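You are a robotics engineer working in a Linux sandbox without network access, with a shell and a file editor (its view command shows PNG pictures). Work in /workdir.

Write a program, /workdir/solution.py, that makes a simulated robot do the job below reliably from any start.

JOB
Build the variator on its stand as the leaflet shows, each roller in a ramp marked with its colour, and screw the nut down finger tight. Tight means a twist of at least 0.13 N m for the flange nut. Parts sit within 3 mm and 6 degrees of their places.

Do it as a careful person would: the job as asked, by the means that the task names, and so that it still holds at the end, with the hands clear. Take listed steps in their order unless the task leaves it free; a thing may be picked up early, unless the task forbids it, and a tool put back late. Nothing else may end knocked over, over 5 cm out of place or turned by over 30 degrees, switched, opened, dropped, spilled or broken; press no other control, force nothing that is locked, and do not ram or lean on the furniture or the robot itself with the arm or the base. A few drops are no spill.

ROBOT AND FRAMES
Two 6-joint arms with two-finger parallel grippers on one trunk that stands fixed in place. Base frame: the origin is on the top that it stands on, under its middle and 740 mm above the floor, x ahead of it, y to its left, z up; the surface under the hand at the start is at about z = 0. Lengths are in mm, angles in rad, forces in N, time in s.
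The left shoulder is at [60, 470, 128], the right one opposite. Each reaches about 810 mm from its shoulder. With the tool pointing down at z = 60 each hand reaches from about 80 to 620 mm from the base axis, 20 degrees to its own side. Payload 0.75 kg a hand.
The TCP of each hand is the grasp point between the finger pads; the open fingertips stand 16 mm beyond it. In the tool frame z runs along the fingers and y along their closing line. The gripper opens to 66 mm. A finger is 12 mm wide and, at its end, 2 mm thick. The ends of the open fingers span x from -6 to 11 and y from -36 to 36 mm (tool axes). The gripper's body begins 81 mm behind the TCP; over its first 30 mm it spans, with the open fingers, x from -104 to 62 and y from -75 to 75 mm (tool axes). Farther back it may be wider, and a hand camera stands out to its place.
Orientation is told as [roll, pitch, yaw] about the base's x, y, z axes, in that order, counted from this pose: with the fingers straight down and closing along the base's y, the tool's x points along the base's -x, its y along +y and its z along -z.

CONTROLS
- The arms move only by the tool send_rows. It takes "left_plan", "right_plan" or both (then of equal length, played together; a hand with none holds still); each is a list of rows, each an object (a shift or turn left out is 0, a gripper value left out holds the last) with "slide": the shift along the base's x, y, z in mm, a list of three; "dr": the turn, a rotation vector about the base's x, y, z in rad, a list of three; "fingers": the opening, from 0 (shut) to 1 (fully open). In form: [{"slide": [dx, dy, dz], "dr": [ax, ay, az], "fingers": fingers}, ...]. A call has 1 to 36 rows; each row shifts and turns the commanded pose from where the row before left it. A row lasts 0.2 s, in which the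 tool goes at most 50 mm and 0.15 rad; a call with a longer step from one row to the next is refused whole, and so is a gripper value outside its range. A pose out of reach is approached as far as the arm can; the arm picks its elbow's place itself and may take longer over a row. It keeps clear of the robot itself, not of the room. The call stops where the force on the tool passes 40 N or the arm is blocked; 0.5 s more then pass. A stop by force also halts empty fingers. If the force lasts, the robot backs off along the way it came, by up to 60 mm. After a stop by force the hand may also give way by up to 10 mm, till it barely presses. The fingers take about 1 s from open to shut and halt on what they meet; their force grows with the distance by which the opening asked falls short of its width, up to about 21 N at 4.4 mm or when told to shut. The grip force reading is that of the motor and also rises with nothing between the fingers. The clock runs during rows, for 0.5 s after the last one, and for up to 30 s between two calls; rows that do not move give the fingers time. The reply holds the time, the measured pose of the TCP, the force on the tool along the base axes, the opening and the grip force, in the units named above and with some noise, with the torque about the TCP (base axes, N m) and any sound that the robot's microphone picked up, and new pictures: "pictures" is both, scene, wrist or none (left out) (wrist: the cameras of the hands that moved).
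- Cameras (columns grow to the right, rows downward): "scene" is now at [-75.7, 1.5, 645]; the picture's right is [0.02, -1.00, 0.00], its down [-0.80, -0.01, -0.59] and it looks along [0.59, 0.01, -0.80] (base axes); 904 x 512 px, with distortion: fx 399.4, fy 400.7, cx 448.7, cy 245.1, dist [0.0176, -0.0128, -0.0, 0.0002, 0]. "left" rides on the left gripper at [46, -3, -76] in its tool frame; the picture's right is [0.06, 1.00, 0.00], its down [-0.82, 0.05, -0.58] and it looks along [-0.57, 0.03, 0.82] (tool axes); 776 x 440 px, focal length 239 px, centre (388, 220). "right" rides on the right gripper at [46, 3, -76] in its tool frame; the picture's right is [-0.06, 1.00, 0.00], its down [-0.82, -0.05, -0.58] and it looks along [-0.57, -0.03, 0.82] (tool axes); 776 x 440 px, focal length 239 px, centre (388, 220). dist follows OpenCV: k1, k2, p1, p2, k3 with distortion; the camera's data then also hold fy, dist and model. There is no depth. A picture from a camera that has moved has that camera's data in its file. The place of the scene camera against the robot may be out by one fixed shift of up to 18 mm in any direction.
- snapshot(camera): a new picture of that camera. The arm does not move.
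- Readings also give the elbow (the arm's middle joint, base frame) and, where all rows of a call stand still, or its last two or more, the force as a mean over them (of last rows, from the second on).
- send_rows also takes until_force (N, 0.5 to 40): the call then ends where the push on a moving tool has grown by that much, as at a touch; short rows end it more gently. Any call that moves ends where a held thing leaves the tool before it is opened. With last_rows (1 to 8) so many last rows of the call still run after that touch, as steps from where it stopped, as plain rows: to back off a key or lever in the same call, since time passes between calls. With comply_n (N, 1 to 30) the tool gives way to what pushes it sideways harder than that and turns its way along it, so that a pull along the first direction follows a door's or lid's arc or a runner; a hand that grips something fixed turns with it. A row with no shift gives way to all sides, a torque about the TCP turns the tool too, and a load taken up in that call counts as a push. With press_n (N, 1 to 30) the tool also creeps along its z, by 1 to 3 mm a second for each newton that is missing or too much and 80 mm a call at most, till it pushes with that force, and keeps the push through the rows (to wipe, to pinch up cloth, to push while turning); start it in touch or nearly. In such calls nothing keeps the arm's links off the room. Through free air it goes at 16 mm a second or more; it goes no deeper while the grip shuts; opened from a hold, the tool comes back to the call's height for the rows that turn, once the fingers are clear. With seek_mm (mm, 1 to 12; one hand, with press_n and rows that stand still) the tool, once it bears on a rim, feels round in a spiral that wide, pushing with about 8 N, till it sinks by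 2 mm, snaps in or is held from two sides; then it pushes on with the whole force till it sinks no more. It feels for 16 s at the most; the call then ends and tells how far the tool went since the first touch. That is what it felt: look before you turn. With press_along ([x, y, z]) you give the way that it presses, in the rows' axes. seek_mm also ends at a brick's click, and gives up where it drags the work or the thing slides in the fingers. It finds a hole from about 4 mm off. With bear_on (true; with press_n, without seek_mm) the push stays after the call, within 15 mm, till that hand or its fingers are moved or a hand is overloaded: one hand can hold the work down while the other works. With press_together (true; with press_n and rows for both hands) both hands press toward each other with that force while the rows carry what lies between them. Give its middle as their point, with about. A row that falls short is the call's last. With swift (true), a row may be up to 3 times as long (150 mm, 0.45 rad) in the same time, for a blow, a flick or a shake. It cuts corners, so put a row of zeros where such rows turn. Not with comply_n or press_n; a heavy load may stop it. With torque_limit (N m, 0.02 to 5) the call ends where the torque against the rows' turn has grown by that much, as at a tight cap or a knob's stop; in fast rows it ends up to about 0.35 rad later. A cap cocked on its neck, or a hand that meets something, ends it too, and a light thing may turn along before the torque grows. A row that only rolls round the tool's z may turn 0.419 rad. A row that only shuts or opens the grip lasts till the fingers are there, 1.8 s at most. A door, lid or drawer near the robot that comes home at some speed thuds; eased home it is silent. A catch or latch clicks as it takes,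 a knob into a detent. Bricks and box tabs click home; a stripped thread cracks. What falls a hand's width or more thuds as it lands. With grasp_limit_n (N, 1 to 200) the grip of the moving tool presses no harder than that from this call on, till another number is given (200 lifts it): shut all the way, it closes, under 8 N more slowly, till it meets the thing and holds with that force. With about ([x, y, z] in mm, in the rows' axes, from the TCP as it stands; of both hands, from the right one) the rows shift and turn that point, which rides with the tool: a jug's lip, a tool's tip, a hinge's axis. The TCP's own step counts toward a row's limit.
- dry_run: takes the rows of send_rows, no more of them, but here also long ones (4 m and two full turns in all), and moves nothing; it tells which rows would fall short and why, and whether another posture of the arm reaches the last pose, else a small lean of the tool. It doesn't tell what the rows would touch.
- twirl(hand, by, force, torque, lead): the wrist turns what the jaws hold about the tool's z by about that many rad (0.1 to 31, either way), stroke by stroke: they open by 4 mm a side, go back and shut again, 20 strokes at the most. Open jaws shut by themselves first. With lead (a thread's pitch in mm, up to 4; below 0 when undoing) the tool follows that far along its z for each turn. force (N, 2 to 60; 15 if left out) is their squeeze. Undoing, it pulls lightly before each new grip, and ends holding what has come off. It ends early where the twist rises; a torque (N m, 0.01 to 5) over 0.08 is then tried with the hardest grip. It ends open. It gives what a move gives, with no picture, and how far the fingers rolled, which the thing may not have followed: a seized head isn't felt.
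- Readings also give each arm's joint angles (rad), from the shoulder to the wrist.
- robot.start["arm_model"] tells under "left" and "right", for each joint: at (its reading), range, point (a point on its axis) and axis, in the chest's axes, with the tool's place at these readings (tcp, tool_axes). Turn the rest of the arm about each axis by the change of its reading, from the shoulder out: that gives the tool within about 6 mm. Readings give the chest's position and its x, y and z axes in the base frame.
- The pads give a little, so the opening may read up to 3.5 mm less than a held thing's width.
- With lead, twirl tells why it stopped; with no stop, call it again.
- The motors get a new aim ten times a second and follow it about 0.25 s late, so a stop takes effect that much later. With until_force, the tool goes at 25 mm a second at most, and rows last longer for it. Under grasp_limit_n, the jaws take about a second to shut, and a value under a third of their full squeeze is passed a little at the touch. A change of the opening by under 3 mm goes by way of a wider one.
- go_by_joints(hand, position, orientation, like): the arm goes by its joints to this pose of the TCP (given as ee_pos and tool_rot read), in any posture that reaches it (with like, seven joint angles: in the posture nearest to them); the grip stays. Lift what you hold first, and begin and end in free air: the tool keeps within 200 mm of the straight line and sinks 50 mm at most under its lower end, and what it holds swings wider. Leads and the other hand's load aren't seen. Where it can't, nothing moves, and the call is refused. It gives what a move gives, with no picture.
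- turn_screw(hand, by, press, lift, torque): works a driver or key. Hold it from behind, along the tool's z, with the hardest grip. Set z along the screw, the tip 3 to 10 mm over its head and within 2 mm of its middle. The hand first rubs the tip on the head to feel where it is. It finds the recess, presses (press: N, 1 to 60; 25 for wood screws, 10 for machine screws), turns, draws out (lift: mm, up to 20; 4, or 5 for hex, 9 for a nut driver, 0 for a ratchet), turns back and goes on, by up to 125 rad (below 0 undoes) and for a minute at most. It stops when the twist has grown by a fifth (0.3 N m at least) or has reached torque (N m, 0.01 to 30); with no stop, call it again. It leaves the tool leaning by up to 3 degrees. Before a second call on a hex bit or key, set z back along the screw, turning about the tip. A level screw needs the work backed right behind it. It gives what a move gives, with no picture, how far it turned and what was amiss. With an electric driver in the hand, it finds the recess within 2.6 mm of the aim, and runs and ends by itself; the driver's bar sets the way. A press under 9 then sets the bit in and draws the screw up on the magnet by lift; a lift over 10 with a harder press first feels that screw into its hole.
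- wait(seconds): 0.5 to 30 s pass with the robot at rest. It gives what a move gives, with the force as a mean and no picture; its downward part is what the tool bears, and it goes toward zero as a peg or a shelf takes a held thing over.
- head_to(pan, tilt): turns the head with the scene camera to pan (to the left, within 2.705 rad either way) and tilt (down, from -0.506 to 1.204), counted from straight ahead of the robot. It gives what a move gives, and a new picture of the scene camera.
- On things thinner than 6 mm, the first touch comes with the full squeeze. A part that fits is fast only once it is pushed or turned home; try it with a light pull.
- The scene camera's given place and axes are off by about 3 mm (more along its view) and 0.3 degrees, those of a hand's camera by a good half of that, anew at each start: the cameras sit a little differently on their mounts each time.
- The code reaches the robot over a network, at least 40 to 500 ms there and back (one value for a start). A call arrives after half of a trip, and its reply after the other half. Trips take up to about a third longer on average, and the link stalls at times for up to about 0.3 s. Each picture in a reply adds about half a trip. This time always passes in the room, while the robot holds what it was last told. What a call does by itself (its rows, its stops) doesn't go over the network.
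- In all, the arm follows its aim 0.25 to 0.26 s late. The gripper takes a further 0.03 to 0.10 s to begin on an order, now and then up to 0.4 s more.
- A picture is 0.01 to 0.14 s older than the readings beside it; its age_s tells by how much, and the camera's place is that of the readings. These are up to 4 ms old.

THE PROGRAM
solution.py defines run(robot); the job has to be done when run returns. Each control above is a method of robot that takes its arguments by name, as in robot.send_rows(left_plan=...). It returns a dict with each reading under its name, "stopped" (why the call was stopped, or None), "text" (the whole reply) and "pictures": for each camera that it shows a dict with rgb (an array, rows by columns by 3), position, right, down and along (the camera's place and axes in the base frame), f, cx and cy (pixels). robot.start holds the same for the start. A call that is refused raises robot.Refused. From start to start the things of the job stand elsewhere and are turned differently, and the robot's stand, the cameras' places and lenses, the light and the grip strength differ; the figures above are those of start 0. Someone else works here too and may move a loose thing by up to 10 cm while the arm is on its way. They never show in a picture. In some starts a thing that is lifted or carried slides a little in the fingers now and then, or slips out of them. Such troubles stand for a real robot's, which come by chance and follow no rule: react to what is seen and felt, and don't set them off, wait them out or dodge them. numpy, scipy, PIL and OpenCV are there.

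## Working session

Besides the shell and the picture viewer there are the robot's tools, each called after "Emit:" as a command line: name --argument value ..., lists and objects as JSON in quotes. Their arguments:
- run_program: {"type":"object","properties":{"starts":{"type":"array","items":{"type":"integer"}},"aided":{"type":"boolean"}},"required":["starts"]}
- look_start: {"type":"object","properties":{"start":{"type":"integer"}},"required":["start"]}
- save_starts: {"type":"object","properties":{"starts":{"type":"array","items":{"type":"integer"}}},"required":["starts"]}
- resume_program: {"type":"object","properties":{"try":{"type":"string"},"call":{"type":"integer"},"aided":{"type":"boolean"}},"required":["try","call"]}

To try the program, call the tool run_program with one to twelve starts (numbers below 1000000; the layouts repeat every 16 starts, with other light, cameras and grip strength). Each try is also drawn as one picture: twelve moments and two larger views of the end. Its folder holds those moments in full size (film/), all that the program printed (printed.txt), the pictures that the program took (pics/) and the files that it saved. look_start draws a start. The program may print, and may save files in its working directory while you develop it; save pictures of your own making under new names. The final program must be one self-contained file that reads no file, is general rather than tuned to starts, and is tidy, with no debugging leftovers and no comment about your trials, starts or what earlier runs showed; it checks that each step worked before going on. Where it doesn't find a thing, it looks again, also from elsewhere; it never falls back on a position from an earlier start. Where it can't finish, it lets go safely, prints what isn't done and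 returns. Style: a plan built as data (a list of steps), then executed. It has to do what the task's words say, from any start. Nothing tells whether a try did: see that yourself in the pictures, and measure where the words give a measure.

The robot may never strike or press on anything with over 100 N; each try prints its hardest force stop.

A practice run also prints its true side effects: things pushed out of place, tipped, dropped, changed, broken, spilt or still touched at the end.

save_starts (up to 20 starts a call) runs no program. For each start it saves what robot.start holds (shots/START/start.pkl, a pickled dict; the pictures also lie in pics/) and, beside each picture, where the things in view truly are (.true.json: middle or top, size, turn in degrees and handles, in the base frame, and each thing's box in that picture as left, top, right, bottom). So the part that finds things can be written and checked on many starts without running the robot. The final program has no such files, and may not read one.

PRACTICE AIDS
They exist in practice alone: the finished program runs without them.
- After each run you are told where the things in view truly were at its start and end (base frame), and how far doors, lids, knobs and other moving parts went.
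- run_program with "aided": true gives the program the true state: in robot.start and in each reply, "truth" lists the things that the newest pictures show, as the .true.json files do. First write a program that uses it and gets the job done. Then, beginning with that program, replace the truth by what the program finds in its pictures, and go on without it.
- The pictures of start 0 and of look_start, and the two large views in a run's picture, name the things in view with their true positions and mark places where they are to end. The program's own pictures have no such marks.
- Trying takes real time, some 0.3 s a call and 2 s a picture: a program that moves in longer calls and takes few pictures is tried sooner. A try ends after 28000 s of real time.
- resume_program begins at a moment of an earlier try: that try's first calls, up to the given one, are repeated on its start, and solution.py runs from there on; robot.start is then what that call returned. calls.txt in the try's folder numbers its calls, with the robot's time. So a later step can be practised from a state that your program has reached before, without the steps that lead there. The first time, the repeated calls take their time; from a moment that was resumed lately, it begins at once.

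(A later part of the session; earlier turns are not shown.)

View /workdir/v/a.png

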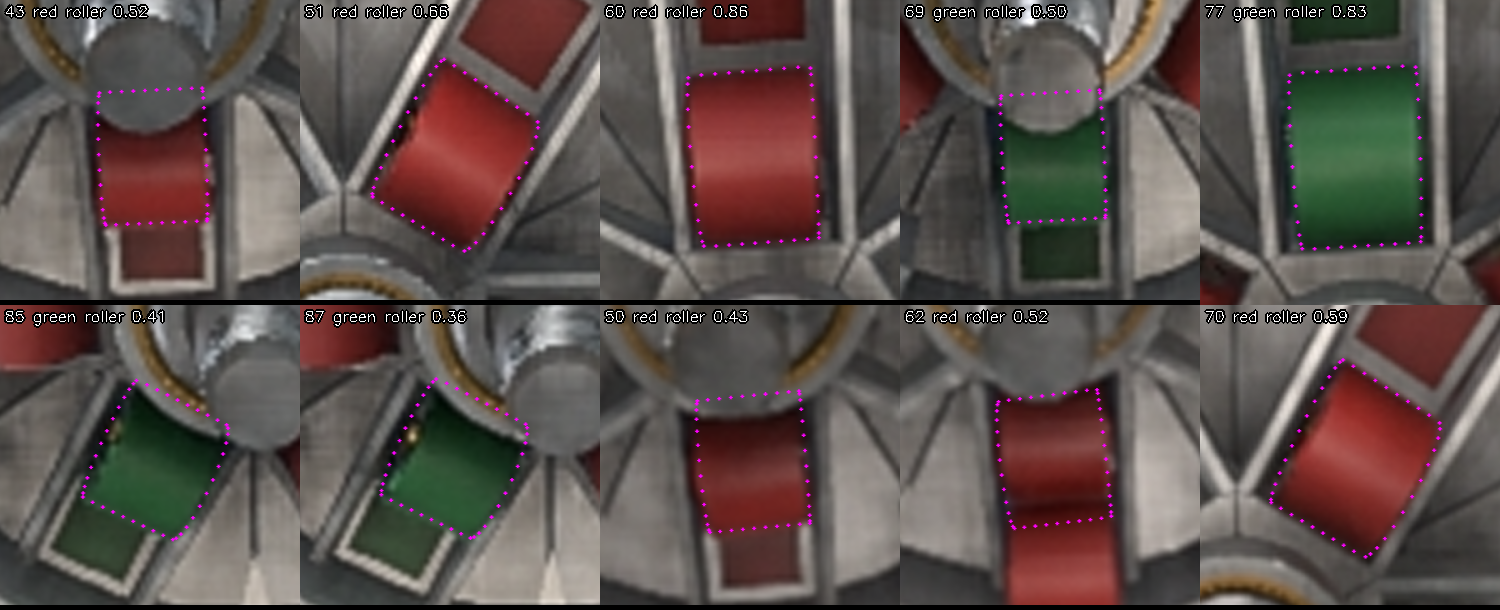

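Emit:
run_program --starts '[0,3,7,11,13,14,21,25]' --aided true

```text
start 0: the program ran to its end; ended at 56 s after 29 calls; force stops 4, the hardest at 40 N; side effects: none; picture: runs/019_start0/film.png
truly, at the start (base frame, mm): steel sleeve middle [178.0, 3.0, 12.0], turned 92.0 degrees; variator pulley middle [315.0, 184.0, 24.0], turned 57.0 degrees; red roller middle [301.0, -195.0, 19.0], turned 0.0 degrees; green roller middle [246.0, -195.0, 19.0], turned 0.0 degrees; red roller middle [246.0, -257.0, 19.0], turned 0.0 degrees; green roller middle [301.0, -257.0, 19.0], turned 0.0 degrees; red roller middle [301.0, -319.0, 19.0], turned 0.0 degrees; green roller middle [246.0, -319.0, 19.0], turned 0.0 degrees; ramp plate middle [437.0, -162.0, 21.0], turned -18.0 degrees; flange nut middle [197.0, -181.0, 6.0], turned -90.0 degrees; variator stand middle [295.0, -60.0, 49.0], turned -90.0 degrees; variator parts board middle [340.0, -60.0, 7.0], turned -90.0 degrees; variator leaflet middle [621.0, -77.0, 133.0], turned -92.0 degrees
truly, at the end (base frame, mm): steel sleeve middle [178.0, 3.0, 12.0], turned 92.0 degrees; variator pulley middle [315.0, 184.0, 24.0], turned 57.0 degrees; red roller middle [301.0, -195.0, 19.0], turned 0.0 degrees; green roller middle [246.0, -195.0, 19.0], turned 0.0 degrees; red roller middle [246.0, -257.0, 19.0], turned 0.0 degrees; green roller middle [301.0, -257.0, 19.0], turned 0.0 degrees; red roller middle [301.0, -319.0, 19.0], turned 0.0 degrees; green roller middle [246.0, -319.0, 19.0], turned 0.0 degrees; ramp plate middle [437.0, -162.0, 21.0], turned -18.0 degrees; flange nut middle [197.0, -181.0, 6.0], turned -90.0 degrees; variator stand middle [295.0, -60.0, 49.0],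 turned -90.0 degrees; variator parts board middle [340.0, -60.0, 7.0], turned -90.0 degrees; red t-shirt middle [343.0, -784.0, 53.0], its own corners (two of the hem, then the upper outer ends) [[334.0, -719.0, 6.0], [308.0, -731.0, 5.0], [345.0, -698.0, 5.0], [237.0, -763.0, 58.0]], the middle of its top edge [306.0, -817.0, 107.0], 11% lying open; large white tub middle [235.0, -790.0, 43.0], turned -90.0 degrees; variator leaflet middle [621.0, -77.0, 133.0], turned -92.0 degrees; green t-shirt middle [105.0, -783.0, 53.0], its own corners (two of the hem, then the upper outer ends) [[171.0, -774.0, 6.0], [159.0, -748.0, 5.0], [192.0, -785.0, 5.0], [127.0, -677.0, 58.0]], the middle of its top edge [73.0, -746.0, 107.0], 11% lying open

start 3: the program ran to its end; ended at 909 s after 393 calls; force stops 0; side effects: none; picture: runs/019_start3/film.png
truly, at the start (base frame, mm): steel sleeve middle [174.0, -201.0, 19.0], turned 174.0 degrees; variator pulley middle [366.0, 219.0, 24.0], turned -40.0 degrees; red roller middle [301.0, -195.0, 19.0], turned 0.0 degrees; green roller middle [246.0, -195.0, 19.0], turned 0.0 degrees; red roller middle [246.0, -257.0, 19.0], turned 0.0 degrees; green roller middle [301.0, -257.0, 19.0], turned 0.0 degrees; red roller middle [301.0, -319.0, 19.0], turned 0.0 degrees; green roller middle [246.0, -319.0, 19.0], turned 0.0 degrees; ramp plate middle [431.0, -59.0, 21.0], turned 101.0 degrees; flange nut middle [477.0, -162.0, 12.0], turned -85.0 degrees; brown shorts middle [366.0, 566.0, 38.0], its own corners (two of the hem, then the upper outer ends) [[376.0, 612.0, 5.0], [246.0, 603.0, 5.0], [248.0, 498.0, 10.0], [396.0, 473.0, 6.0]], the middle of its top edge [290.0, 546.0, 5.0], 18% lying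 open; small yellow tub middle [345.0, 560.0, 43.0], turned -90.0 degrees; variator stand middle [295.0, -60.0, 49.0], turned -90.0 degrees; variator parts board middle [340.0, -60.0, 7.0], turned -90.0 degrees
truly, at the end (base frame, mm): steel sleeve middle [296.0, -59.0, 45.0], turned 168.0 degrees; variator pulley middle [296.0, -59.0, 49.0], turned -88.0 degrees; green roller middle [295.0, -31.0, 50.0], turned -88.0 degrees; ramp plate middle [296.0, -59.0, 65.0], turned 151.0 degrees; flange nut middle [296.0, -59.0, 82.0], turned -3.0 degrees; brown shorts middle [366.0, 566.0, 38.0], its own corners (two of the hem, then the upper outer ends) [[376.0, 612.0, 5.0], [246.0, 603.0, 5.0], [248.0, 498.0, 10.0], [396.0, 473.0, 6.0]], the middle of its top edge [290.0, 546.0, 5.0], 18% lying open; small yellow tub middle [345.0, 560.0, 43.0], turned -90.0 degrees; red t-shirt middle [343.0, -784.0, 53.0], its own corners (two of the hem, then the upper outer ends) [[334.0, -719.0, 6.0], [308.0, -731.0, 5.0], [345.0, -698.0, 5.0], [237.0, -763.0, 58.0]], the middle of its top edge [306.0, -817.0, 107.0], 11% lying open; large white tub middle [235.0, -790.0, 43.0], turned -90.0 degrees; green t-shirt middle [105.0, -783.0, 53.0], its own corners (two of the hem, then the upper outer ends) [[171.0, -774.0, 6.0], [159.0, -748.0, 5.0], [192.0, -785.0, 5.0], [127.0, -677.0, 58.0]], the middle of its top edge [73.0, -746.0, 107.0], 11% lying open

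start 7: the program ran to its end; ended at 879 s after 472 calls; force stops 0; side effects: none; picture: runs/019_start7/film.png
truly, at the start (base frame, mm): steel sleeve middle [171.0, -163.0, 12.0], turned -90.0 degrees; variator pulley middle [353.0, 185.0, 24.0], turned -107.0 degrees; red roller middle [301.0, -195.0, 19.0], turned 0.0 degrees; green roller middle [246.0, -195.0, 19.0], turned 0.0 degrees; red roller middle [246.0, -257.0, 19.0], turned 0.0 degrees; green roller middle [301.0, -257.0, 19.0], turned 0.0 degrees; red roller middle [301.0, -319.0, 19.0], turned 0.0 degrees; green roller middle [246.0, -319.0, 19.0], turned 0.0 degrees; ramp plate middle [425.0, -350.0, 21.0], turned 171.0 degrees; flange nut middle [418.0, -119.0, 16.0], turned 63.0 degrees; brown shorts middle [365.0, 567.0, 38.0], its own corners (two of the hem, then the upper outer ends) [[376.0, 612.0, 5.0], [246.0, 603.0, 5.0], [247.0, 498.0, 10.0], [395.0, 473.0, 6.0]], the middle of its top edge [290.0, 546.0, 5.0], 18% lying open; small yellow tub middle [345.0, 560.0, 43.0], turned -90.0 degrees; red t-shirt middle [344.0, -784.0, 53.0], its own corners (two of the hem, then the upper outer ends) [[334.0, -719.0, 6.0], [308.0, -731.0, 5.0], [345.0, -698.0, 5.0], [237.0, -763.0, 58.0]], the middle of its top edge [307.0, -817.0, 107.0], 11% lying open; large white tub middle [235.0, -790.0, 43.0], turned -90.0 degrees; green t-shirt middle [106.0, -783.0, 53.0], its own corners (two of the hem, then the upper outer ends) [[171.0, -774.0, 6.0], [160.0, -748.0, 5.0], [192.0, -785.0, 5.0], [127.0, -676.0, 58.0]], the middle of its top edge [73.0, -746.0, 107.0], 11% lying open
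truly, at the end (base frame, mm): variator pulley middle [297.0, -57.0, 49.0], turned 149.0 degrees; green roller middle [272.0, -70.0, 50.0], turned 29.0 degrees; red roller middle [296.0, -85.0, 50.0], turned 89.0 degrees; red roller middle [273.0, -42.0, 50.0], turned 149.0 degrees; green roller middle [321.0, -71.0, 50.0], turned 149.0 degrees; ramp plate middle [297.0, -57.0, 65.0], turned -92.0 degrees; flange nut middle [296.0, -57.0, 82.0], turned 70.0 degrees; brown shorts middle [365.0, 567.0, 38.0], its own corners (two of the hem, then the upper outer ends) [[376.0, 612.0, 5.0], [246.0, 603.0, 5.0], [247.0, 498.0, 10.0], [395.0, 473.0, 6.0]], the middle of its top edge [290.0, 546.0, 5.0], 18% lying open; small yellow tub middle [345.0, 560.0, 43.0], turned -90.0 degrees; red t-shirt middle [344.0, -784.0, 53.0], its own corners (two of the hem, then the upper outer ends) [[334.0, -719.0, 6.0], [308.0, -731.0, 5.0], [345.0, -698.0, 5.0], [237.0, -763.0, 58.0]], the middle of its top edge [307.0, -817.0, 107.0], 11% lying open; large white tub middle [235.0, -790.0, 43.0], turned -90.0 degrees

start 11: the program ran to its end; ended at 791 s after 385 calls; force stops 0; side effects: none; picture: runs/019_start11/film.png
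truly, at the start (base frame, mm): steel sleeve middle [357.0, 229.0, 29.0], turned 64.0 degrees; variator pulley middle [153.0, -27.0, 14.0], turned -101.0 degrees; red roller middle [301.0, -195.0, 19.0], turned 0.0 degrees; green roller middle [246.0, -195.0, 19.0], turned 0.0 degrees; red roller middle [246.0, -257.0, 19.0], turned 0.0 degrees; green roller middle [301.0, -257.0, 19.0], turned 0.0 degrees; red roller middle [301.0, -319.0, 19.0], turned 0.0 degrees; green roller middle [246.0, -319.0, 19.0], turned 0.0 degrees; ramp plate middle [416.0, -151.0, 21.0], turned -178.0 degrees; flange nut middle [405.0, -4.0, 16.0], turned -127.0 degrees; brown shorts middle [366.0, 566.0, 38.0], its own corners (two of the hem, then the upper outer ends) [[376.0, 612.0, 5.0], [246.0, 603.0, 5.0], [248.0, 498.0, 10.0], [396.0, 473.0, 6.0]], the middle of its top edge [290.0, 546.0, 5.0], 18% lying open; small yellow tub middle [345.0, 560.0, 43.0], turned -90.0 degrees; variator stand middle [295.0, -60.0, 49.0], turned -90.0 degrees; variator parts board middle [340.0, -60.0, 7.0], turned -90.0 degrees; variator leaflet middle [587.0, -60.0, 133.0], turned -89.0 degrees
truly, at the end (base frame, mm): steel sleeve middle [295.0, -60.0, 45.0], turned 34.0 degrees; variator pulley middle [294.0, -60.0, 49.0], turned -92.0 degrees; red roller middle [319.0, -47.0, 50.0], turned 28.0 degrees; green roller middle [270.0, -73.0, 50.0], turned -152.0 degrees; red roller middle [271.0, -45.0, 50.0], turned 148.0 degrees; ramp plate middle [295.0, -60.0, 65.0], turned 148.0 degrees; flange nut middle [295.0, -60.0, 82.0], turned -7.0 degrees; brown shorts middle [366.0, 566.0, 38.0], its own corners (two of the hem, then the upper outer ends) [[376.0, 612.0, 5.0], [246.0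, 603.0, 5.0], [248.0, 498.0, 10.0], [396.0, 473.0, 6.0]], the middle of its top edge [290.0, 546.0, 5.0], 18% lying open; small yellow tub middle [345.0, 560.0, 43.0], turned -90.0 degrees; red t-shirt middle [343.0, -784.0, 53.0], its own corners (two of the hem, then the upper outer ends) [[334.0, -719.0, 6.0], [308.0, -731.0, 5.0], [345.0, -698.0, 5.0], [237.0, -763.0, 58.0]], the middle of its top edge [306.0, -817.0, 107.0], 11% lying open; large white tub middle [235.0, -790.0, 43.0], turned -90.0 degrees; green t-shirt middle [105.0, -783.0, 53.0], its own corners (two of the hem, then the upper outer ends) [[171.0, -774.0, 6.0], [159.0, -748.0, 5.0], [192.0, -785.0, 5.0], [127.0, -677.0, 58.0]], the middle of its top edge [73.0, -746.0, 107.0], 11% lying open; variator stand middle [295.0, -60.0, 49.0], turned -90.0 degrees

start 13: the program ran to its end; ended at 1053 s after 482 calls; force stops 0; side effects: none; picture: runs/019_start13/film.png
truly, at the start (base frame, mm): steel sleeve middle [404.0, 240.0, 29.0], turned 15.0 degrees; variator pulley middle [166.0, 54.0, 15.0], turned 173.0 degrees; red roller middle [301.0, -195.0, 19.0], turned 0.0 degrees; green roller middle [246.0, -195.0, 19.0], turned 0.0 degrees; red roller middle [246.0, -257.0, 19.0], turned 0.0 degrees; green roller middle [301.0, -257.0, 19.0], turned 0.0 degrees; red roller middle [301.0, -319.0, 19.0], turned 0.0 degrees; green roller middle [246.0, -319.0, 19.0], turned 0.0 degrees; ramp plate middle [262.0, -416.0, 18.0], turned 60.0 degrees; flange nut middle [442.0, -174.0, 16.0], turned -125.0 degrees; brown shorts middle [365.0, 567.0, 38.0], its own corners (two of the hem, then the upper outer ends) [[376.0, 612.0, 5.0], [246.0, 603.0, 5.0], [247.0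, 498.0, 10.0], [395.0, 473.0, 6.0]], the middle of its top edge [290.0, 546.0, 5.0], 18% lying open; small yellow tub middle [345.0, 560.0, 43.0], turned -90.0 degrees
truly, at the end (base frame, mm): steel sleeve middle [297.0, -57.0, 45.0], turned -64.0 degrees; variator pulley middle [296.0, -57.0, 49.0], turned 146.0 degrees; red roller middle [322.0, -45.0, 50.0], turned 26.0 degrees; green roller middle [298.0, -29.0, 50.0], turned 86.0 degrees; ramp plate middle [297.0, -57.0, 65.0], turned 145.0 degrees; flange nut middle [297.0, -57.0, 82.0], turned 174.0 degrees; brown shorts middle [365.0, 567.0, 38.0], its own corners (two of the hem, then the upper outer ends) [[376.0, 612.0, 5.0], [246.0, 603.0, 5.0], [247.0, 498.0, 10.0], [395.0, 473.0, 6.0]], the middle of its top edge [290.0, 546.0, 5.0], 18% lying open; small yellow tub middle [345.0, 560.0, 43.0], turned -90.0 degrees; red t-shirt middle [344.0, -784.0, 53.0], its own corners (two of the hem, then the upper outer ends) [[334.0, -719.0, 6.0], [308.0, -731.0, 5.0], [345.0, -698.0, 5.0], [237.0, -763.0, 58.0]], the middle of its top edge [307.0, -817.0, 107.0], 11% lying open; large white tub middle [235.0, -790.0, 43.0], turned -90.0 degrees; green t-shirt middle [106.0, -783.0, 53.0], its own corners (two of the hem, then the upper outer ends) [[171.0, -774.0, 6.0], [160.0, -748.0, 5.0], [192.0, -785.0, 5.0], [127.0, -676.0, 58.0]], the middle of its top edge [73.0, -746.0, 107.0], 11% lying open

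start 14: the program ran to its end; ended at 720 s after 385 calls; force stops 0; side effects: none; picture: runs/019_start14/film.png
truly, at the start (base frame, mm): steel sleeve middle [437.0, 166.0, 29.0], turned 142.0 degrees; variator pulley middle [426.0, -151.0, 24.0], turned 179.0 degrees; red roller middle [301.0, -195.0, 19.0], turned 0.0 degrees; green roller middle [246.0, -195.0, 19.0], turned 0.0 degrees; red roller middle [246.0, -257.0, 19.0], turned 0.0 degrees; green roller middle [301.0, -257.0, 19.0], turned 0.0 degrees; red roller middle [301.0, -319.0, 19.0], turned 0.0 degrees; green roller middle [246.0, -319.0, 19.0], turned 0.0 degrees; ramp plate middle [158.0, -37.0, 11.0], turned 154.0 degrees; flange nut middle [433.0, 19.0, 16.0], turned -43.0 degrees; brown shorts middle [366.0, 566.0, 38.0], its own corners (two of the hem, then the upper outer ends) [[376.0, 612.0, 5.0], [246.0, 603.0, 5.0], [248.0, 498.0, 10.0], [396.0, 473.0, 6.0]], the middle of its top edge [290.0, 546.0, 5.0], 18% lying open; small yellow tub middle [345.0, 560.0, 43.0], turned -90.0 degrees; variator stand middle [295.0, -60.0, 49.0], turned -90.0 degrees; variator parts board middle [340.0, -60.0, 7.0], turned -90.0 degrees
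truly, at the end (base frame, mm): variator pulley middle [295.0, -59.0, 49.0], turned 146.0 degrees; ramp plate middle [295.0, -59.0, 65.0], turned 146.0 degrees; flange nut middle [296.0, -59.0, 82.0], turned -111.0 degrees; brown shorts middle [366.0, 566.0, 38.0], its own corners (two of the hem, then the upper outer ends) [[376.0, 612.0, 5.0], [246.0, 603.0, 5.0], [248.0, 498.0, 10.0], [396.0, 473.0, 6.0]], the middle of its top edge [290.0, 546.0, 5.0], 18% lying open; small yellow tub middle [345.0, 560.0, 43.0], turned -90.0 degrees; red t-shirt middle [343.0, -784.0, 53.0], its own corners (two of the hem, then the upper outer ends) [[334.0, -719.0, 6.0], [308.0, -731.0, 5.0], [345.0, -698.0, 5.0], [237.0, -763.0, 58.0]], the middle of its top edge [306.0, -817.0, 107.0], 11% lying open; large white tub middle [235.0, -790.0, 43.0], turned -90.0 degrees; green t-shirt middle [105.0, -783.0, 53.0], its own corners (two of the hem, then the upper outer ends) [[171.0, -774.0, 6.0], [159.0, -748.0, 5.0], [192.0, -785.0, 5.0], [127.0, -677.0, 58.0]], the middle of its top edge [73.0, -746.0, 107.0], 11% lying open; variator stand middle [296.0, -59.0, 49.0], turned -90.0 degrees; variator parts board middle [340.0, -59.0, 7.0], turned -90.0 degrees

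start 21: the program ran to its end; ended at 770 s after 390 calls; force stops 0; side effects: none; picture: runs/019_start21/film.png
truly, at the start (base frame, mm): steel sleeve middle [412.0, 72.0, 29.0], turned 121.0 degrees; variator pulley middle [267.0, 127.0, 24.0], turned 103.0 degrees; red roller middle [301.0, -195.0, 19.0], turned 0.0 degrees; green roller middle [246.0, -195.0, 19.0], turned 0.0 degrees; red roller middle [246.0, -257.0, 19.0], turned 0.0 degrees; green roller middle [301.0, -257.0, 19.0], turned 0.0 degrees; red roller middle [301.0, -319.0, 19.0], turned 0.0 degrees; green roller middle [246.0, -319.0, 19.0], turned 0.0 degrees; ramp plate middle [419.0, -247.0, 21.0], turned 151.0 degrees; flange nut middle [167.0, -123.0, 6.0], turned 12.0 degrees; brown shorts middle [366.0, 566.0, 38.0], its own corners (two of the hem, then the upper outer ends) [[376.0, 612.0, 5.0], [246.0, 603.0, 5.0], [248.0, 498.0, 10.0], [396.0, 473.0, 6.0]], the middle of its top edge [290.0, 546.0, 5.0], 18% lying open; small yellow tub middle [345.0, 560.0, 43.0], turned -90.0 degrees; variator stand middle [295.0, -60.0, 49.0], turned -90.0 degrees; variator parts board middle [340.0, -60.0, 7.0], turned -90.0 degrees
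truly, at the end (base frame, mm): variator pulley middle [295.0, -58.0, 49.0], turned 26.0 degrees; green roller middle [270.0, -70.0, 50.0], turned 26.0 degrees; red roller middle [294.0, -86.0, 50.0], turned 86.0 degrees; green roller middle [319.0, -73.0, 50.0], turned 146.0 degrees; red roller middle [272.0, -42.0, 50.0], turned 146.0 degrees; green roller middle [298.0, -30.0, 50.0], turned 86.0 degrees; ramp plate middle [296.0, -58.0, 65.0], turned 146.0 degrees; flange nut middle [296.0, -59.0, 82.0], turned 8.0 degrees; brown shorts middle [366.0, 566.0, 38.0], its own corners (two of the hem, then the upper outer ends) [[376.0, 612.0, 5.0], [246.0, 603.0, 5.0], [248.0, 498.0, 10.0], [396.0, 473.0, 6.0]], the middle of its top edge [290.0, 546.0, 5.0], 18% lying open; small yellow tub middle [345.0, 560.0, 43.0], turned -90.0 degrees; red t-shirt middle [343.0, -784.0, 53.0], its own corners (two of the hem, then the upper outer ends) [[334.0, -719.0, 6.0], [308.0, -731.0, 5.0], [345.0, -698.0, 5.0], [237.0, -763.0, 58.0]], the middle of its top edge [306.0, -817.0, 107.0], 11% lying open; large white tub middle [235.0, -790.0, 43.0], turned -90.0 degrees; green t-shirt middle [105.0, -783.0, 53.0], its own corners (two of the hem, then the upper outer ends) [[171.0, -774.0, 6.0], [159.0, -748.0, 5.0], [192.0, -785.0, 5.0], [127.0, -677.0, 58.0]], the middle of its top edge [73.0, -746.0, 107.0], 11% lying open

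start 25: the program ran to its end; ended at 867 s after 420 calls; force stops 0; side effects: none; picture: runs/019_start25/film.png
truly, at the start (base frame, mm): steel sleeve middle [449.0, 135.0, 29.0], turned 45.0 degrees; variator pulley middle [343.0, 247.0, 24.0], turned 31.0 degrees; red roller middle [301.0, -195.0, 19.0], turned 0.0 degrees; green roller middle [246.0, -195.0, 19.0], turned 0.0 degrees; red roller middle [246.0, -257.0, 19.0], turned 0.0 degrees; green roller middle [301.0, -257.0, 19.0], turned 0.0 degrees; red roller middle [301.0, -319.0, 19.0], turned 0.0 degrees; green roller middle [246.0, -319.0, 19.0], turned 0.0 degrees; ramp plate middle [156.0, -170.0, 11.0], turned -160.0 degrees; flange nut middle [404.0, -77.0, 16.0], turned 155.0 degrees; brown shorts middle [366.0, 566.0, 38.0], its own corners (two of the hem, then the upper outer ends) [[376.0, 612.0, 5.0], [246.0, 603.0, 5.0], [248.0, 498.0, 10.0], [396.0, 473.0, 6.0]], the middle of its top edge [290.0, 546.0, 5.0], 18% lying open; small yellow tub middle [345.0, 560.0, 43.0], turned -90.0 degrees; variator stand middle [295.0, -60.0, 49.0], turned -90.0 degrees; variator parts board middle [340.0, -60.0, 7.0], turned -90.0 degrees
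truly, at the end (base frame, mm): variator pulley middle [296.0, -59.0, 49.0], turned 28.0 degrees; green roller middle [320.0, -73.0, 50.0], turned 148.0 degrees; red roller middle [320.0, -45.0, 50.0], turned 28.0 degrees; green roller middle [271.0, -72.0, 50.0], turned 28.0 degrees; red roller middle [295.0, -87.0, 50.0], turned 88.0 degrees; green roller middle [297.0, -31.0, 50.0], turned 88.0 degrees; ramp plate middle [296.0, -59.0, 65.0], turned 147.0 degrees; flange nut middle [296.0, -58.0, 82.0], turned -170.0 degrees; brown shorts middle [366.0, 566.0, 38.0], its own corners (two of the hem, then the upper outer ends) [[376.0, 612.0, 5.0], [246.0, 603.0, 5.0], [248.0, 498.0, 10.0], [396.0, 473.0, 6.0]], the middle of its top edge [290.0, 546.0, 5.0], 18% lying open; small yellow tub middle [345.0, 560.0, 43.0], turned -90.0 degrees; red t-shirt middle [343.0, -784.0, 53.0], its own corners (two of the hem, then the upper outer ends) [[334.0, -719.0, 6.0], [308.0, -731.0, 5.0], [345.0, -698.0, 5.0], [237.0, -763.0, 58.0]], the middle of its top edge [306.0, -817.0, 107.0], 11% lying open; large white tub middle [235.0, -790.0, 43.0], turned -90.0 degrees; variator stand middle [296.0, -58.0, 49.0], turned -90.0 degrees; variator parts board middle [340.0, -59.0, 7.0], turned -90.0 degrees
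```

```bash
cd /workdir; ls; ls runs | tail -30; ps aux | grep -E "dog|solution" | head; wc -l src/*.py; cat runs/019_start0/out.txt | head -100
```

```text
dev
pics
runs
shots
solution.py
src
start0
v
002_start19
004_start2
005_start2
006_start12
006_start2
006_start5
007_start14
008_start14
009_start14
010_start14
011_start4
012_start4
013_start4
014_start4
015_start4
016_start4
017_start4
018_start12
018_start2
018_start3
018_start7
019_start0
019_start11
019_start13
019_start14
019_start21
019_start25
019_start3
019_start7
root        48  0.0  0.0      0     0 ?        S    Dec22   0:00 [watchdogd]
agent     4934  0.0  0.0   4320  2672 ?        S    01:08   0:00 grep -E dog|solution
  105 src/1_base.py
  222 src/2_vision.py
  209 src/3_shapes.py
  226 src/4_arm.py
  183 src/5_bench.py
  157 src/6_grips.py
  198 src/7_cell.py
  312 src/8_job.py
 1612 total
   0   0  get_ready
   0   0    survey
   4   3    survey ->  sleve:181,9;484,-61;487,78;451,-56; puley:318,191;285,185; ramte:441,-155;244,-202; flaut:470,-72;204,19;450,-46;469,66; reder:299,-188;244,-251;301,-314;315,-190; greer:248,-314;305,-253;248,-190;
  12   5    #0 bare_stand fit[296.6 -60.3  10.5]<t1 y-3> sh0.90 n146 d [-3.2 -7.6 10.5]
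  12   5    #1 bare_stand fit[296.6 -60.3  10.5]<t1 y-3> sh0.90 n146 d [-0. -0.  0.]
  12   5    calibrate ->  [ 0.3  0.1 -0.  -0.8 -0.6 -2.5] [ 2.3  6.6 -0.1 -0.   0.   0. ]
  16   6    #2 bare_stand fit[299.8 -52.6  10.5]<t0 y-0> sh0.93 n185 d [-0.1  0.1 10.5]
  16   6    #3 bare_stand fit[299.8 -52.7  10.5]<t0 y-0> sh0.93 n185 d [ 0. -0. -0.]
  16   6    calibrate ->  [ 0.2  0.1 -0.1 -1.  -0.7 -2.5] [ 0.4  7.6  0.3 -0.2 -0.4  0.1]
  21   7    #4 bare_stand fit[299.8 -53.7  10.7]<t0 y-0> sh0.87 n164 d [-0.1 -1.  10.7]
  21   7    #5 bare_stand fit[299.8 -53.7  10.7]<t0 y-0> sh0.87 n164 d [-0. -0.  0.]
  21   7    calibrate ->  [-0.4  0.1 -0.4 -0.8 -0.4 -3.1] [-1.4  9.4 -0.9  0.4  0.2  0.3]
  21   7  is_ready
  21   7  is_ready -> True 
  21   7  mount sleeve
  21   7    inspect sleeve [181.1   9.6  12.2]
  26   9      STOPPED stopped in row 14 (right hand): the arm was blocked (hand on the other arm); the commanded pose is now the measured one
  26   9      FAILED the right hand was stopped: stopped in row 14 (right hand): the arm was blocked (hand on the other arm); the commanded pose is now the measured one
  26   9    FAILED the right hand was stopped: stopped in row 14 (right hand): the arm was blocked (hand on the other arm); the commanded pose is now the measured one
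slide the sleeve onto the shaft: the right hand was stopped: stopped in row 14 (right hand): the arm was blocked (hand on the other arm); the commanded pose is now the measured one
  26   9  is_mounted sleeve
  30  11    #6 sleeve fit[299.1 -54.4  25.9]<t0 y-0> sh0.22 n83 d [-0.7 -1.7 -0.6]
  30  11  is_mounted -> False 
  30  11  mount sleeve
  30  11    inspect sleeve [181.1   9.6  12.2]
  32  13      STOPPED stopped in row 3 (right hand): the force on the tool passed its limit at 40 N (the readings are from after the stop) (hand on the other arm); the commanded pose is now the measured one
  32  13      FAILED the right hand was stopped: stopped in row 3 (right hand): the force on the tool passed its limit at 40 N (the readings are from after the stop) (hand on the other arm); the commanded pose is now the measured one
  32  13    FAILED the right hand was stopped: stopped in row 3 (right hand): the force on the tool passed its limit at 40 N (the readings are from after the stop) (hand on the other arm); the commanded pose is now the measured one
slide the sleeve onto the shaft: the right hand was stopped: stopped in row 3 (right hand): the force on the tool passed its limit at 40 N (the readings are from after the stop) (hand on the other arm); the commanded pose is now the measured one
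  32  13  is_mounted sleeve
  35  15    #7 sleeve fit[300.7 -51.1  27. ]<t0 y-0> sh0.24 n83 d [0.8 1.6 0.5]
  35  15  is_mounted -> False 
  35  15  mount sleeve
  35  15    inspect sleeve [181.1   9.6  12.2]
  37  17      STOPPED stopped in row 5 (right hand): the force on the tool passed its limit at 40 N (the readings are from after the stop) (hand on the other arm); the commanded pose is now the measured one
  37  17      FAILED the right hand was stopped: stopped in row 5 (right hand): the force on the tool passed its limit at 40 N (the readings are from after the stop) (hand on the other arm); the commanded pose is now the measured one
  37  17    FAILED the right hand was stopped: stopped in row 5 (right hand): the force on the tool passed its limit at 40 N (the readings are from after the stop) (hand on the other arm); the commanded pose is now the measured one
slide the sleeve onto the shaft: the right hand was stopped: stopped in row 5 (right hand): the force on the tool passed its limit at 40 N (the readings are from after the stop) (hand on the other arm); the commanded pose is now the measured one
  37  17  is_mounted sleeve
  40  19    #8 sleeve fit[298.3 -53.8  25.5]<t0 y-0> sh0.27 n82 d [-1.6 -1.  -1. ]
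  40  19  is_mounted -> False 
  40  19  mount sleeve
  40  19    inspect sleeve [181.1   9.6  12.2]
  43  21      STOPPED stopped in row 6 (right hand): the force on the tool passed its limit at 40 N (the readings are from after the stop) (hand on the other arm); the commanded pose is now the measured one
  43  21      FAILED the right hand was stopped: stopped in row 6 (right hand): the force on the tool passed its limit at 40 N (the readings are from after the stop) (hand on the other arm); the commanded pose is now the measured one
  43  21    FAILED the right hand was stopped: stopped in row 6 (right hand): the force on the tool passed its limit at 40 N (the readings are from after the stop) (hand on the other arm); the commanded pose is now the measured one
slide the sleeve onto the shaft: the right hand was stopped: stopped in row 6 (right hand): the force on the tool passed its limit at 40 N (the readings are from after the stop) (hand on the other arm); the commanded pose is now the measured one
  43  21  is_mounted sleeve
  45  23    #9 sleeve fit[300.1 -54.8  25.8]<t0 y-0> sh0.30 n83 d [ 0.2 -2.1 -0.7]
  45  23  is_mounted -> False 
  45  23  mount sleeve
  45  23    inspect sleeve [181.1   9.6  12.2]
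  48  25      STOPPED stopped in row 6 (right hand): the force on the tool passed its limit at 40 N (the readings are from after the stop) (hand on the other arm); the commanded pose is now the measured one
  48  25      FAILED the right hand was stopped: stopped in row 6 (right hand): the force on the tool passed its limit at 40 N (the readings are from after the stop) (hand on the other arm); the commanded pose is now the measured one
  48  25    FAILED the right hand was stopped: stopped in row 6 (right hand): the force on the tool passed its limit at 40 N (the readings are from after the stop) (hand on the other arm); the commanded pose is now the measured one
slide the sleeve onto the shaft: the right hand was stopped: stopped in row 6 (right hand): the force on the tool passed its limit at 40 N (the readings are from after the stop) (hand on the other arm); the commanded pose is now the measured one
  48  25  is_mounted sleeve
  51  27    #10 sleeve fit[299.9 -54.7  25.8]<t0 y-0> sh0.22 n83 d [ 0.  -2.  -0.7]
  51  27  is_mounted -> False 
  51  27  clear_hands
  56  29  hands_are_clear
  56  29  hands_are_clear -> True 
Not done: slide the sleeve onto the shaft; slide the pulley onto the sleeve; lay red roller 1 in a ramp of its colour; lay red roller 2 in a ramp of its colour; lay red roller 3 in a ramp of its colour; lay green roller 1 in a ramp of its colour; lay green roller 2 in a ramp of its colour; lay green roller 3 in a ramp of its colour; set the ramp plate on, its slides over the ribs; start the flange nut on the thread; screw the flange nut down finger tight
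cpu 7 mem 171
```

```bash
cd /workdir; cat src/1_base.py src/2_vision.py
```

```text
"""Builds the variator on its stand: sleeve, pulley, red and green rollers, ramp plate, flange nut.

The scene camera gives the rough places of the parts. The hand cameras then fit edge models of
the parts and of the stand, and every grip and every fit is steered by those pictures. The right
hand assembles; the left one passes over what lies beyond the right one's reach.
Lengths are in mm and angles in rad; z = 0 is the table.
"""
from collections import namedtuple
from itertools import islice

import cv2
import numpy as np
from scipy.ndimage import median_filter
from scipy.optimize import least_squares
from scipy.spatial.transform import Rotation

X, Y, Z = np.eye(3)
TOOL_DOWN = np.diag([-1.0, 1.0, -1.0])
DEG = np.pi / 180


class Failed(Exception):
    """A step could not be done."""


# ---------------------------------------------------------------- geometry

def turn(vector):
    return Rotation.from_rotvec(vector).as_matrix()


def turn_vector(matrix):
    return Rotation.from_matrix(matrix).as_rotvec()


def unit(v):
    return v / np.maximum(np.linalg.norm(v, axis=-1, keepdims=True), 1e-12)


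def norm(v):
    return float(np.linalg.norm(v))


def wrap(angle, period=2 * np.pi):
    return (angle + period / 2) % period - period / 2


def heading(v):
    return float(np.arctan2(v[1], v[0]))


def toward(angle):
    return np.array([np.cos(angle), np.sin(angle), 0.0])


def flat(v):
    return np.array([v[0], v[1], 0.0])


def swing(a, b):
    """The least turn that takes direction a to direction b."""
    axis = np.cross(a, b)
    if norm(axis) < 1e-9:
        axis = np.cross(a, X if abs(a[0]) < 0.9 else Y)
    return turn(unit(axis) * np.arctan2(norm(np.cross(a, b)), a @ b))


class Pose(namedtuple("Pose", "p R")):
    """A position and a rotation matrix; a @ b chains two of them."""

    def __matmul__(self, other):
        return Pose(self.p + self.R @ other.p, self.R @ other.R)

    def inverse(self):
        return Pose(-self.R.T @ self.p, self.R.T)

    def points(self, local):
        return np.asarray(local) @ self.R.T + self.p

    def shifted(self, by):
        return Pose(self.p + by, self.R)

    def at_height(self, z):
        return Pose(flat(self.p) + z * Z, self.R)

    @property
    def axis(self):
        return self.R[:, 2]

    @property
    def tilt(self):
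        return float(np.arccos(np.clip(self.R[2, 2], -1, 1)))

    @property
    def yaw(self):
        return float(np.arctan2(self.R[1, 0] - self.R[0, 1], self.R[0, 0] + self.R[1, 1]))


def upright(p, yaw=0.0):
    return Pose(np.array(p, float), turn(yaw * Z))


def tool_turn(yaw, lean=0.0):
    """The tool pointing down; a lean over 0 swings the fingertips away from the hand camera."""
    return turn(yaw * Z) @ turn(-lean * Y) @ TOOL_DOWN


# ---------------------------------------------------------------- pictures and edge fitting

# Colour steps from the inside of an edge to its outside; ANY takes a step of any kind.
ANY = np.zeros(3)
LIGHT = unit(np.array([1.0, 1.0, 1.0]))
DARK = -LIGHT
BLUE = unit(np.array([-1.0, 0.0, 1.0]))
RED = unit(np.array([1.0, -1.6, 0.5]))
GREEN = unit(np.array([-1.0, 1.0, 0.0]))
BRASS = unit(np.array([0.4, 0.6, -1.0]))

# Corners of a finger's gripping face in the tool frame, y counted outward from that face.
FINGER = np.array([[8.9, 0.1, 17.2], [-1.2, -0.1, 16.5], [-11.8, 3.0, -11.5], [11.5, 17.3, -5.7]])
FINGERTIP = np.array([3.8, 0.0, 16.5])

# Samples of a thing's edges: points, tangents, outward directions and colour steps.
Edges = namedtuple("Edges", "points along out tone")
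# A fitted pose, with the share of its edges that were found and the number that were in view.
Fit = namedtuple("Fit", "pose share count")


class View:
    """A picture with its camera; the camera's z looks ahead and its x to the picture's right."""

    def __init__(self, picture, camera=None):
        self.rgb = np.asarray(picture["rgb"], np.float32)
        self.camera = camera or camera_of(picture)
        self.focal = np.array([picture["f"], picture.get("fy", picture["f"])], float)
        self.centre = np.array([picture["cx"], picture["cy"]], float) - 0.5
        self.dist = np.array(picture.get("dist", np.zeros(5)), float)
        self.clear = np.ones(self.rgb.shape[:2], np.float32)

    def project(self, points):
        local = (points - self.camera.p) @ self.camera.R
        xy = local[..., :2] / np.maximum(local[..., 2:], 1.0)
        if self.dist.any():
            k1, k2, p1, p2, k3 = self.dist
            x, y = xy[..., 0], xy[..., 1]
            r2 = np.minimum(x * x + y * y, 3.0)
            gain = 1 + r2 * (k1 + r2 * (k2 + r2 * k3))
            xy = np.stack([x * gain + 2 * p1 * x * y + p2 * (r2 + 2 * x * x),
                           y * gain + 2 * p2 * x * y + p1 * (r2 + 2 * y * y)], -1)
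        return xy * self.focal + self.centre

    def along_sight(self, point, z):
        """The point at this height that lies behind the same pixel."""
        return self.camera.p + (point - self.camera.p) * (z - self.camera.p[2]) / (point[2] - self.camera.p[2])

    def sees(self, pixels):
        return sample(self.clear, pixels) > 0.99

    def hide(self, points, margin=2):
        """Masks the picture of the convex body around these points."""
        hull = cv2.convexHull(np.clip(self.project(points), -4000, 4000).round().astype(np.int32))
        cv2.fillConvexPoly(self.clear, hull, 0)
        cv2.polylines(self.clear, [hull], True, 0, 2 * margin + 1)

    def hide_fingers(self, tool, width):
        for side in (-1, 1):
            tip, heel, back, edge = FINGER
            body = np.array([tip, heel, heel + 3 * (back - heel), tip + 3 * (edge - tip),
                             tip + [0.5, 2.5, 0], [16, 70, -45], [0, 0, -45]])
            self.hide(tool.points(body * [1, side, 1] + side * width / 2 * Y))


def camera_of(picture):
    axes = np.array([picture["right"], picture["down"], picture["along"]], float).T
    return Pose(np.array(picture["position"], float), turn(turn_vector(axes)))


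def sample(image, pixels):
    """The image at these pixels, interpolated; zero outside it."""
    rows = np.asarray(pixels, np.float32).reshape(-1, 2)
    padded = np.concatenate([rows, np.zeros((-len(rows) % 512, 2), np.float32)]).reshape(-1, 512, 2)
    values = cv2.remap(image, padded, None, cv2.INTER_LINEAR).reshape((-1,) + image.shape[2:])
    return values[:len(rows)].reshape(np.shape(pixels)[:-1] + image.shape[2:])


def edges(points, along, out, tone):
    points = np.atleast_2d(points)
    return Edges(points, *(np.broadcast_to(v, points.shape) for v in (along, out, tone)))


def join(parts):
    return Edges(*(np.concatenate(column) for column in zip(*parts)))


def keep(part, wanted):
    return Edges(*(column[wanted] for column in part))


def line(a, b, out, tone, count, inset=0.1):
    a, b = np.array(a, float), np.array(b, float)
    return edges(a + np.linspace(inset, 1 - inset, count)[:, None] * (b - a), unit(b - a), out, tone)


def ring(radius, z, tone, count, outward=1, span=(0, 360)):
    angle = np.interp(np.arange(count) + 0.5, [0, count], span) * DEG
    radial = np.c_[np.cos(angle), np.sin(angle), np.zeros(count)]
    return edges(radius * radial + z * Z, np.cross(Z, radial), outward * radial, tone)


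def turned(part, angle):
    R = turn(angle * Z)
    return Edges(part.points @ R.T, part.along @ R.T, part.out @ R.T, part.tone)


def near_side(part, eye, near=True):
    """Those samples of a ring that lie on the side of its cylinder which the eye sees."""
    facing = np.sum((eye - part.points) * unit(part.points * [1, 1, 0]), 1) > 0
    return keep(part, facing == near)


def cylinder(radius, top):
    return np.concatenate([ring(radius, z, ANY, 16).points for z in (0, top)])


def flanks(radius, z0, z1, eye, tone, count):
    """The two outlines of a cylinder's side."""
    half = np.arccos(min(radius / max(norm(eye[:2]), 1e-6), 1.0))
    normals = [toward(heading(eye) + side * half) for side in (-1, 1)]
    both = join([line(radius * n + z0 * Z, radius * n + z1 * Z, n, tone, count) for n in normals])
    return keep(both, np.full(2 * count, half > 0.3))


def unhidden(part, eye, radius, z0, z1):
    """Those samples which a cylinder about the z axis does not hide from the eye."""
    rise = eye[2] - part.points[:, 2:]
    ends = np.clip((np.array([z0, z1]) - part.points[:, 2:]) / np.where(abs(rise) < 1e-6, 1e-6, rise), 0, 1)
    run = eye[:2] - part.points[:, :2]
    closest = -np.sum(part.points[:, :2] * run, 1) / np.maximum(np.sum(run * run, 1), 1e-9)
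    t = np.clip(closest, ends.min(1), ends.max(1))
    inside = np.linalg.norm(part.points[:, :2] + t[:, None] * run, axis=1) < radius
    return keep(part, ~inside | (ends[:, 0] == ends[:, 1]))


def outline(view, shape, pose):
    """A shape's edges as this view would show them, with their pixels and outward normals."""
    part = shape(pose.inverse().points(view.camera.p))
    pixels = view.project(pose.points(part.points))
    along = view.project(pose.points(part.points + 0.1 * part.along)) - pixels
    out = view.project(pose.points(part.points + 0.1 * part.out)) - pixels
    normals = unit(along[:, ::-1] * [1, -1])
    normals *= np.where(np.sum(normals * out, 1, keepdims=True) < 0, -1, 1)
    return part, pixels, normals


def step_strength(change, tone):
    """How much of the wanted colour step there is in these changes of colour."""
    signed = np.maximum(-np.sum(change * tone, -1), 0)
    return np.where(np.any(tone != 0, -1), signed, np.linalg.norm(change, axis=-1))


def find_edges(view, pixels, normals, tone, reach):
    """For each sample: how far along its normal the likeliest edge lies, and its strength."""
    offsets = np.arange(-reach - 1, reach + 1.01, 0.5)
    across = pixels[:, None] + normals[:, None] * offsets[:, None]
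    sideways = (normals[:, ::-1] * [1, -1])[:, None]
    colours = sum(sample(view.rgb, across + k * sideways) for k in (-1, 0, 1)) / 3
    strength = step_strength(colours[:, 2:] - colours[:, :-2], tone[:, None])
    offsets, across = offsets[2:-2], across[:, 2:-2]
    before, middle, after = strength[:, :-2], strength[:, 1:-1], strength[:, 2:]
    crest = (middle >= before) & (middle > after) & view.sees(across)
    merit = crest * np.sqrt(middle) * np.exp(-0.5 * (offsets / reach) ** 2)
    best = (np.arange(len(pixels)), merit.argmax(1))
    bend = np.minimum(before[best] - 2 * middle[best] + after[best], -1e-6)
    shift = offsets[best[1]] + np.clip(0.25 * (before[best] - after[best]) / bend, -0.5, 0.5)
    return shift, middle[best] * crest[best]


def fit_shape(view, shape, guess, slack, reaches=(6, 4, 3, 2, 2), prior=None):
    """Fits a shape's edges to the picture. slack: how far it may lie from the prior, along and
    about x, y and z."""
    pose, prior = guess, prior or guess
    stiffness = 1 / np.array(slack, float)
    for reach in reaches:
        part, pixels, normals = outline(view, shape, pose)
        seen = view.sees(pixels)
        if seen.sum() < 8:
            return Fit(guess, 0.0, 0)
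        part, pixels, normals = keep(part, seen), pixels[seen], normals[seen]
        shift, strength = find_edges(view, pixels, normals, part.tone, reach)
        found = pixels + normals * shift[:, None]
        trust = np.clip((strength - 3) / 12, 0, 1)
        for scale in np.array([0.5, 0.3, 0.2, 0.2]) * reach:
            points = pose.points(part.points)
            pixels = view.project(points)
            miss = np.sum((found - pixels) * normals, 1)
            slope = np.stack([np.sum((view.project(points + 0.01 * a) - pixels) * normals, 1) / 0.01
                              for a in (X, Y, Z)], 1)
            slope = np.c_[slope, np.cross(points - pose.p, slope)]
            weight = trust / (1 + (miss / scale) ** 2) ** 2
            off = np.r_[prior.p - pose.p, turn_vector(prior.R @ pose.R.T)]
            step = np.linalg.solve(slope.T @ (slope * weight[:, None]) + np.diag(stiffness ** 2),
                                   slope.T @ (weight * miss) + stiffness ** 2 * off)
            pose = Pose(pose.p + step[:3], turn(step[3:]) @ pose.R)
    return Fit(pose, float(np.mean((abs(miss) < 0.8) & (strength > 5))), len(miss))


def scan(view, shape, poses, shifts, blur=1.2):
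    """How well the shape's edges meet the picture's at each pose (rows) and shift (columns)."""
    smooth = cv2.GaussianBlur(view.rgb, (0, 0), blur)
    du, dv = (cv2.Sobel(smooth, cv2.CV_32F, dx, 1 - dx, ksize=1) / 2 for dx in (1, 0))
    size = np.sqrt(np.sum(du * du + dv * dv, 2, keepdims=True)) + 4.0
    du, dv = du / size * view.clear[..., None], dv / size * view.clear[..., None]
    scores = []
    for pose in poses:
        part, _, normals = outline(view, shape, pose)
        pixels = view.project(pose.points(part.points) + shifts[:, None])
        change = sample(du, pixels) * normals[:, :1] + sample(dv, pixels) * normals[:, 1:]
        seen = sample(view.clear, pixels).sum(1)
        scores.append(step_strength(change, part.tone).sum(1) / np.maximum(seen, 0.6 * len(normals)))
    return np.array(scores)


def disc(radius, step):
    """Level shifts on a grid, out to this radius."""
    ticks = np.arange(-np.floor(radius / step), radius / step + 0.01) * step
    grid = np.stack(np.meshgrid(ticks, ticks, [0.0]), -1).reshape(-1, 3)
    return grid[np.linalg.norm(grid, axis=1) <= radius]
```

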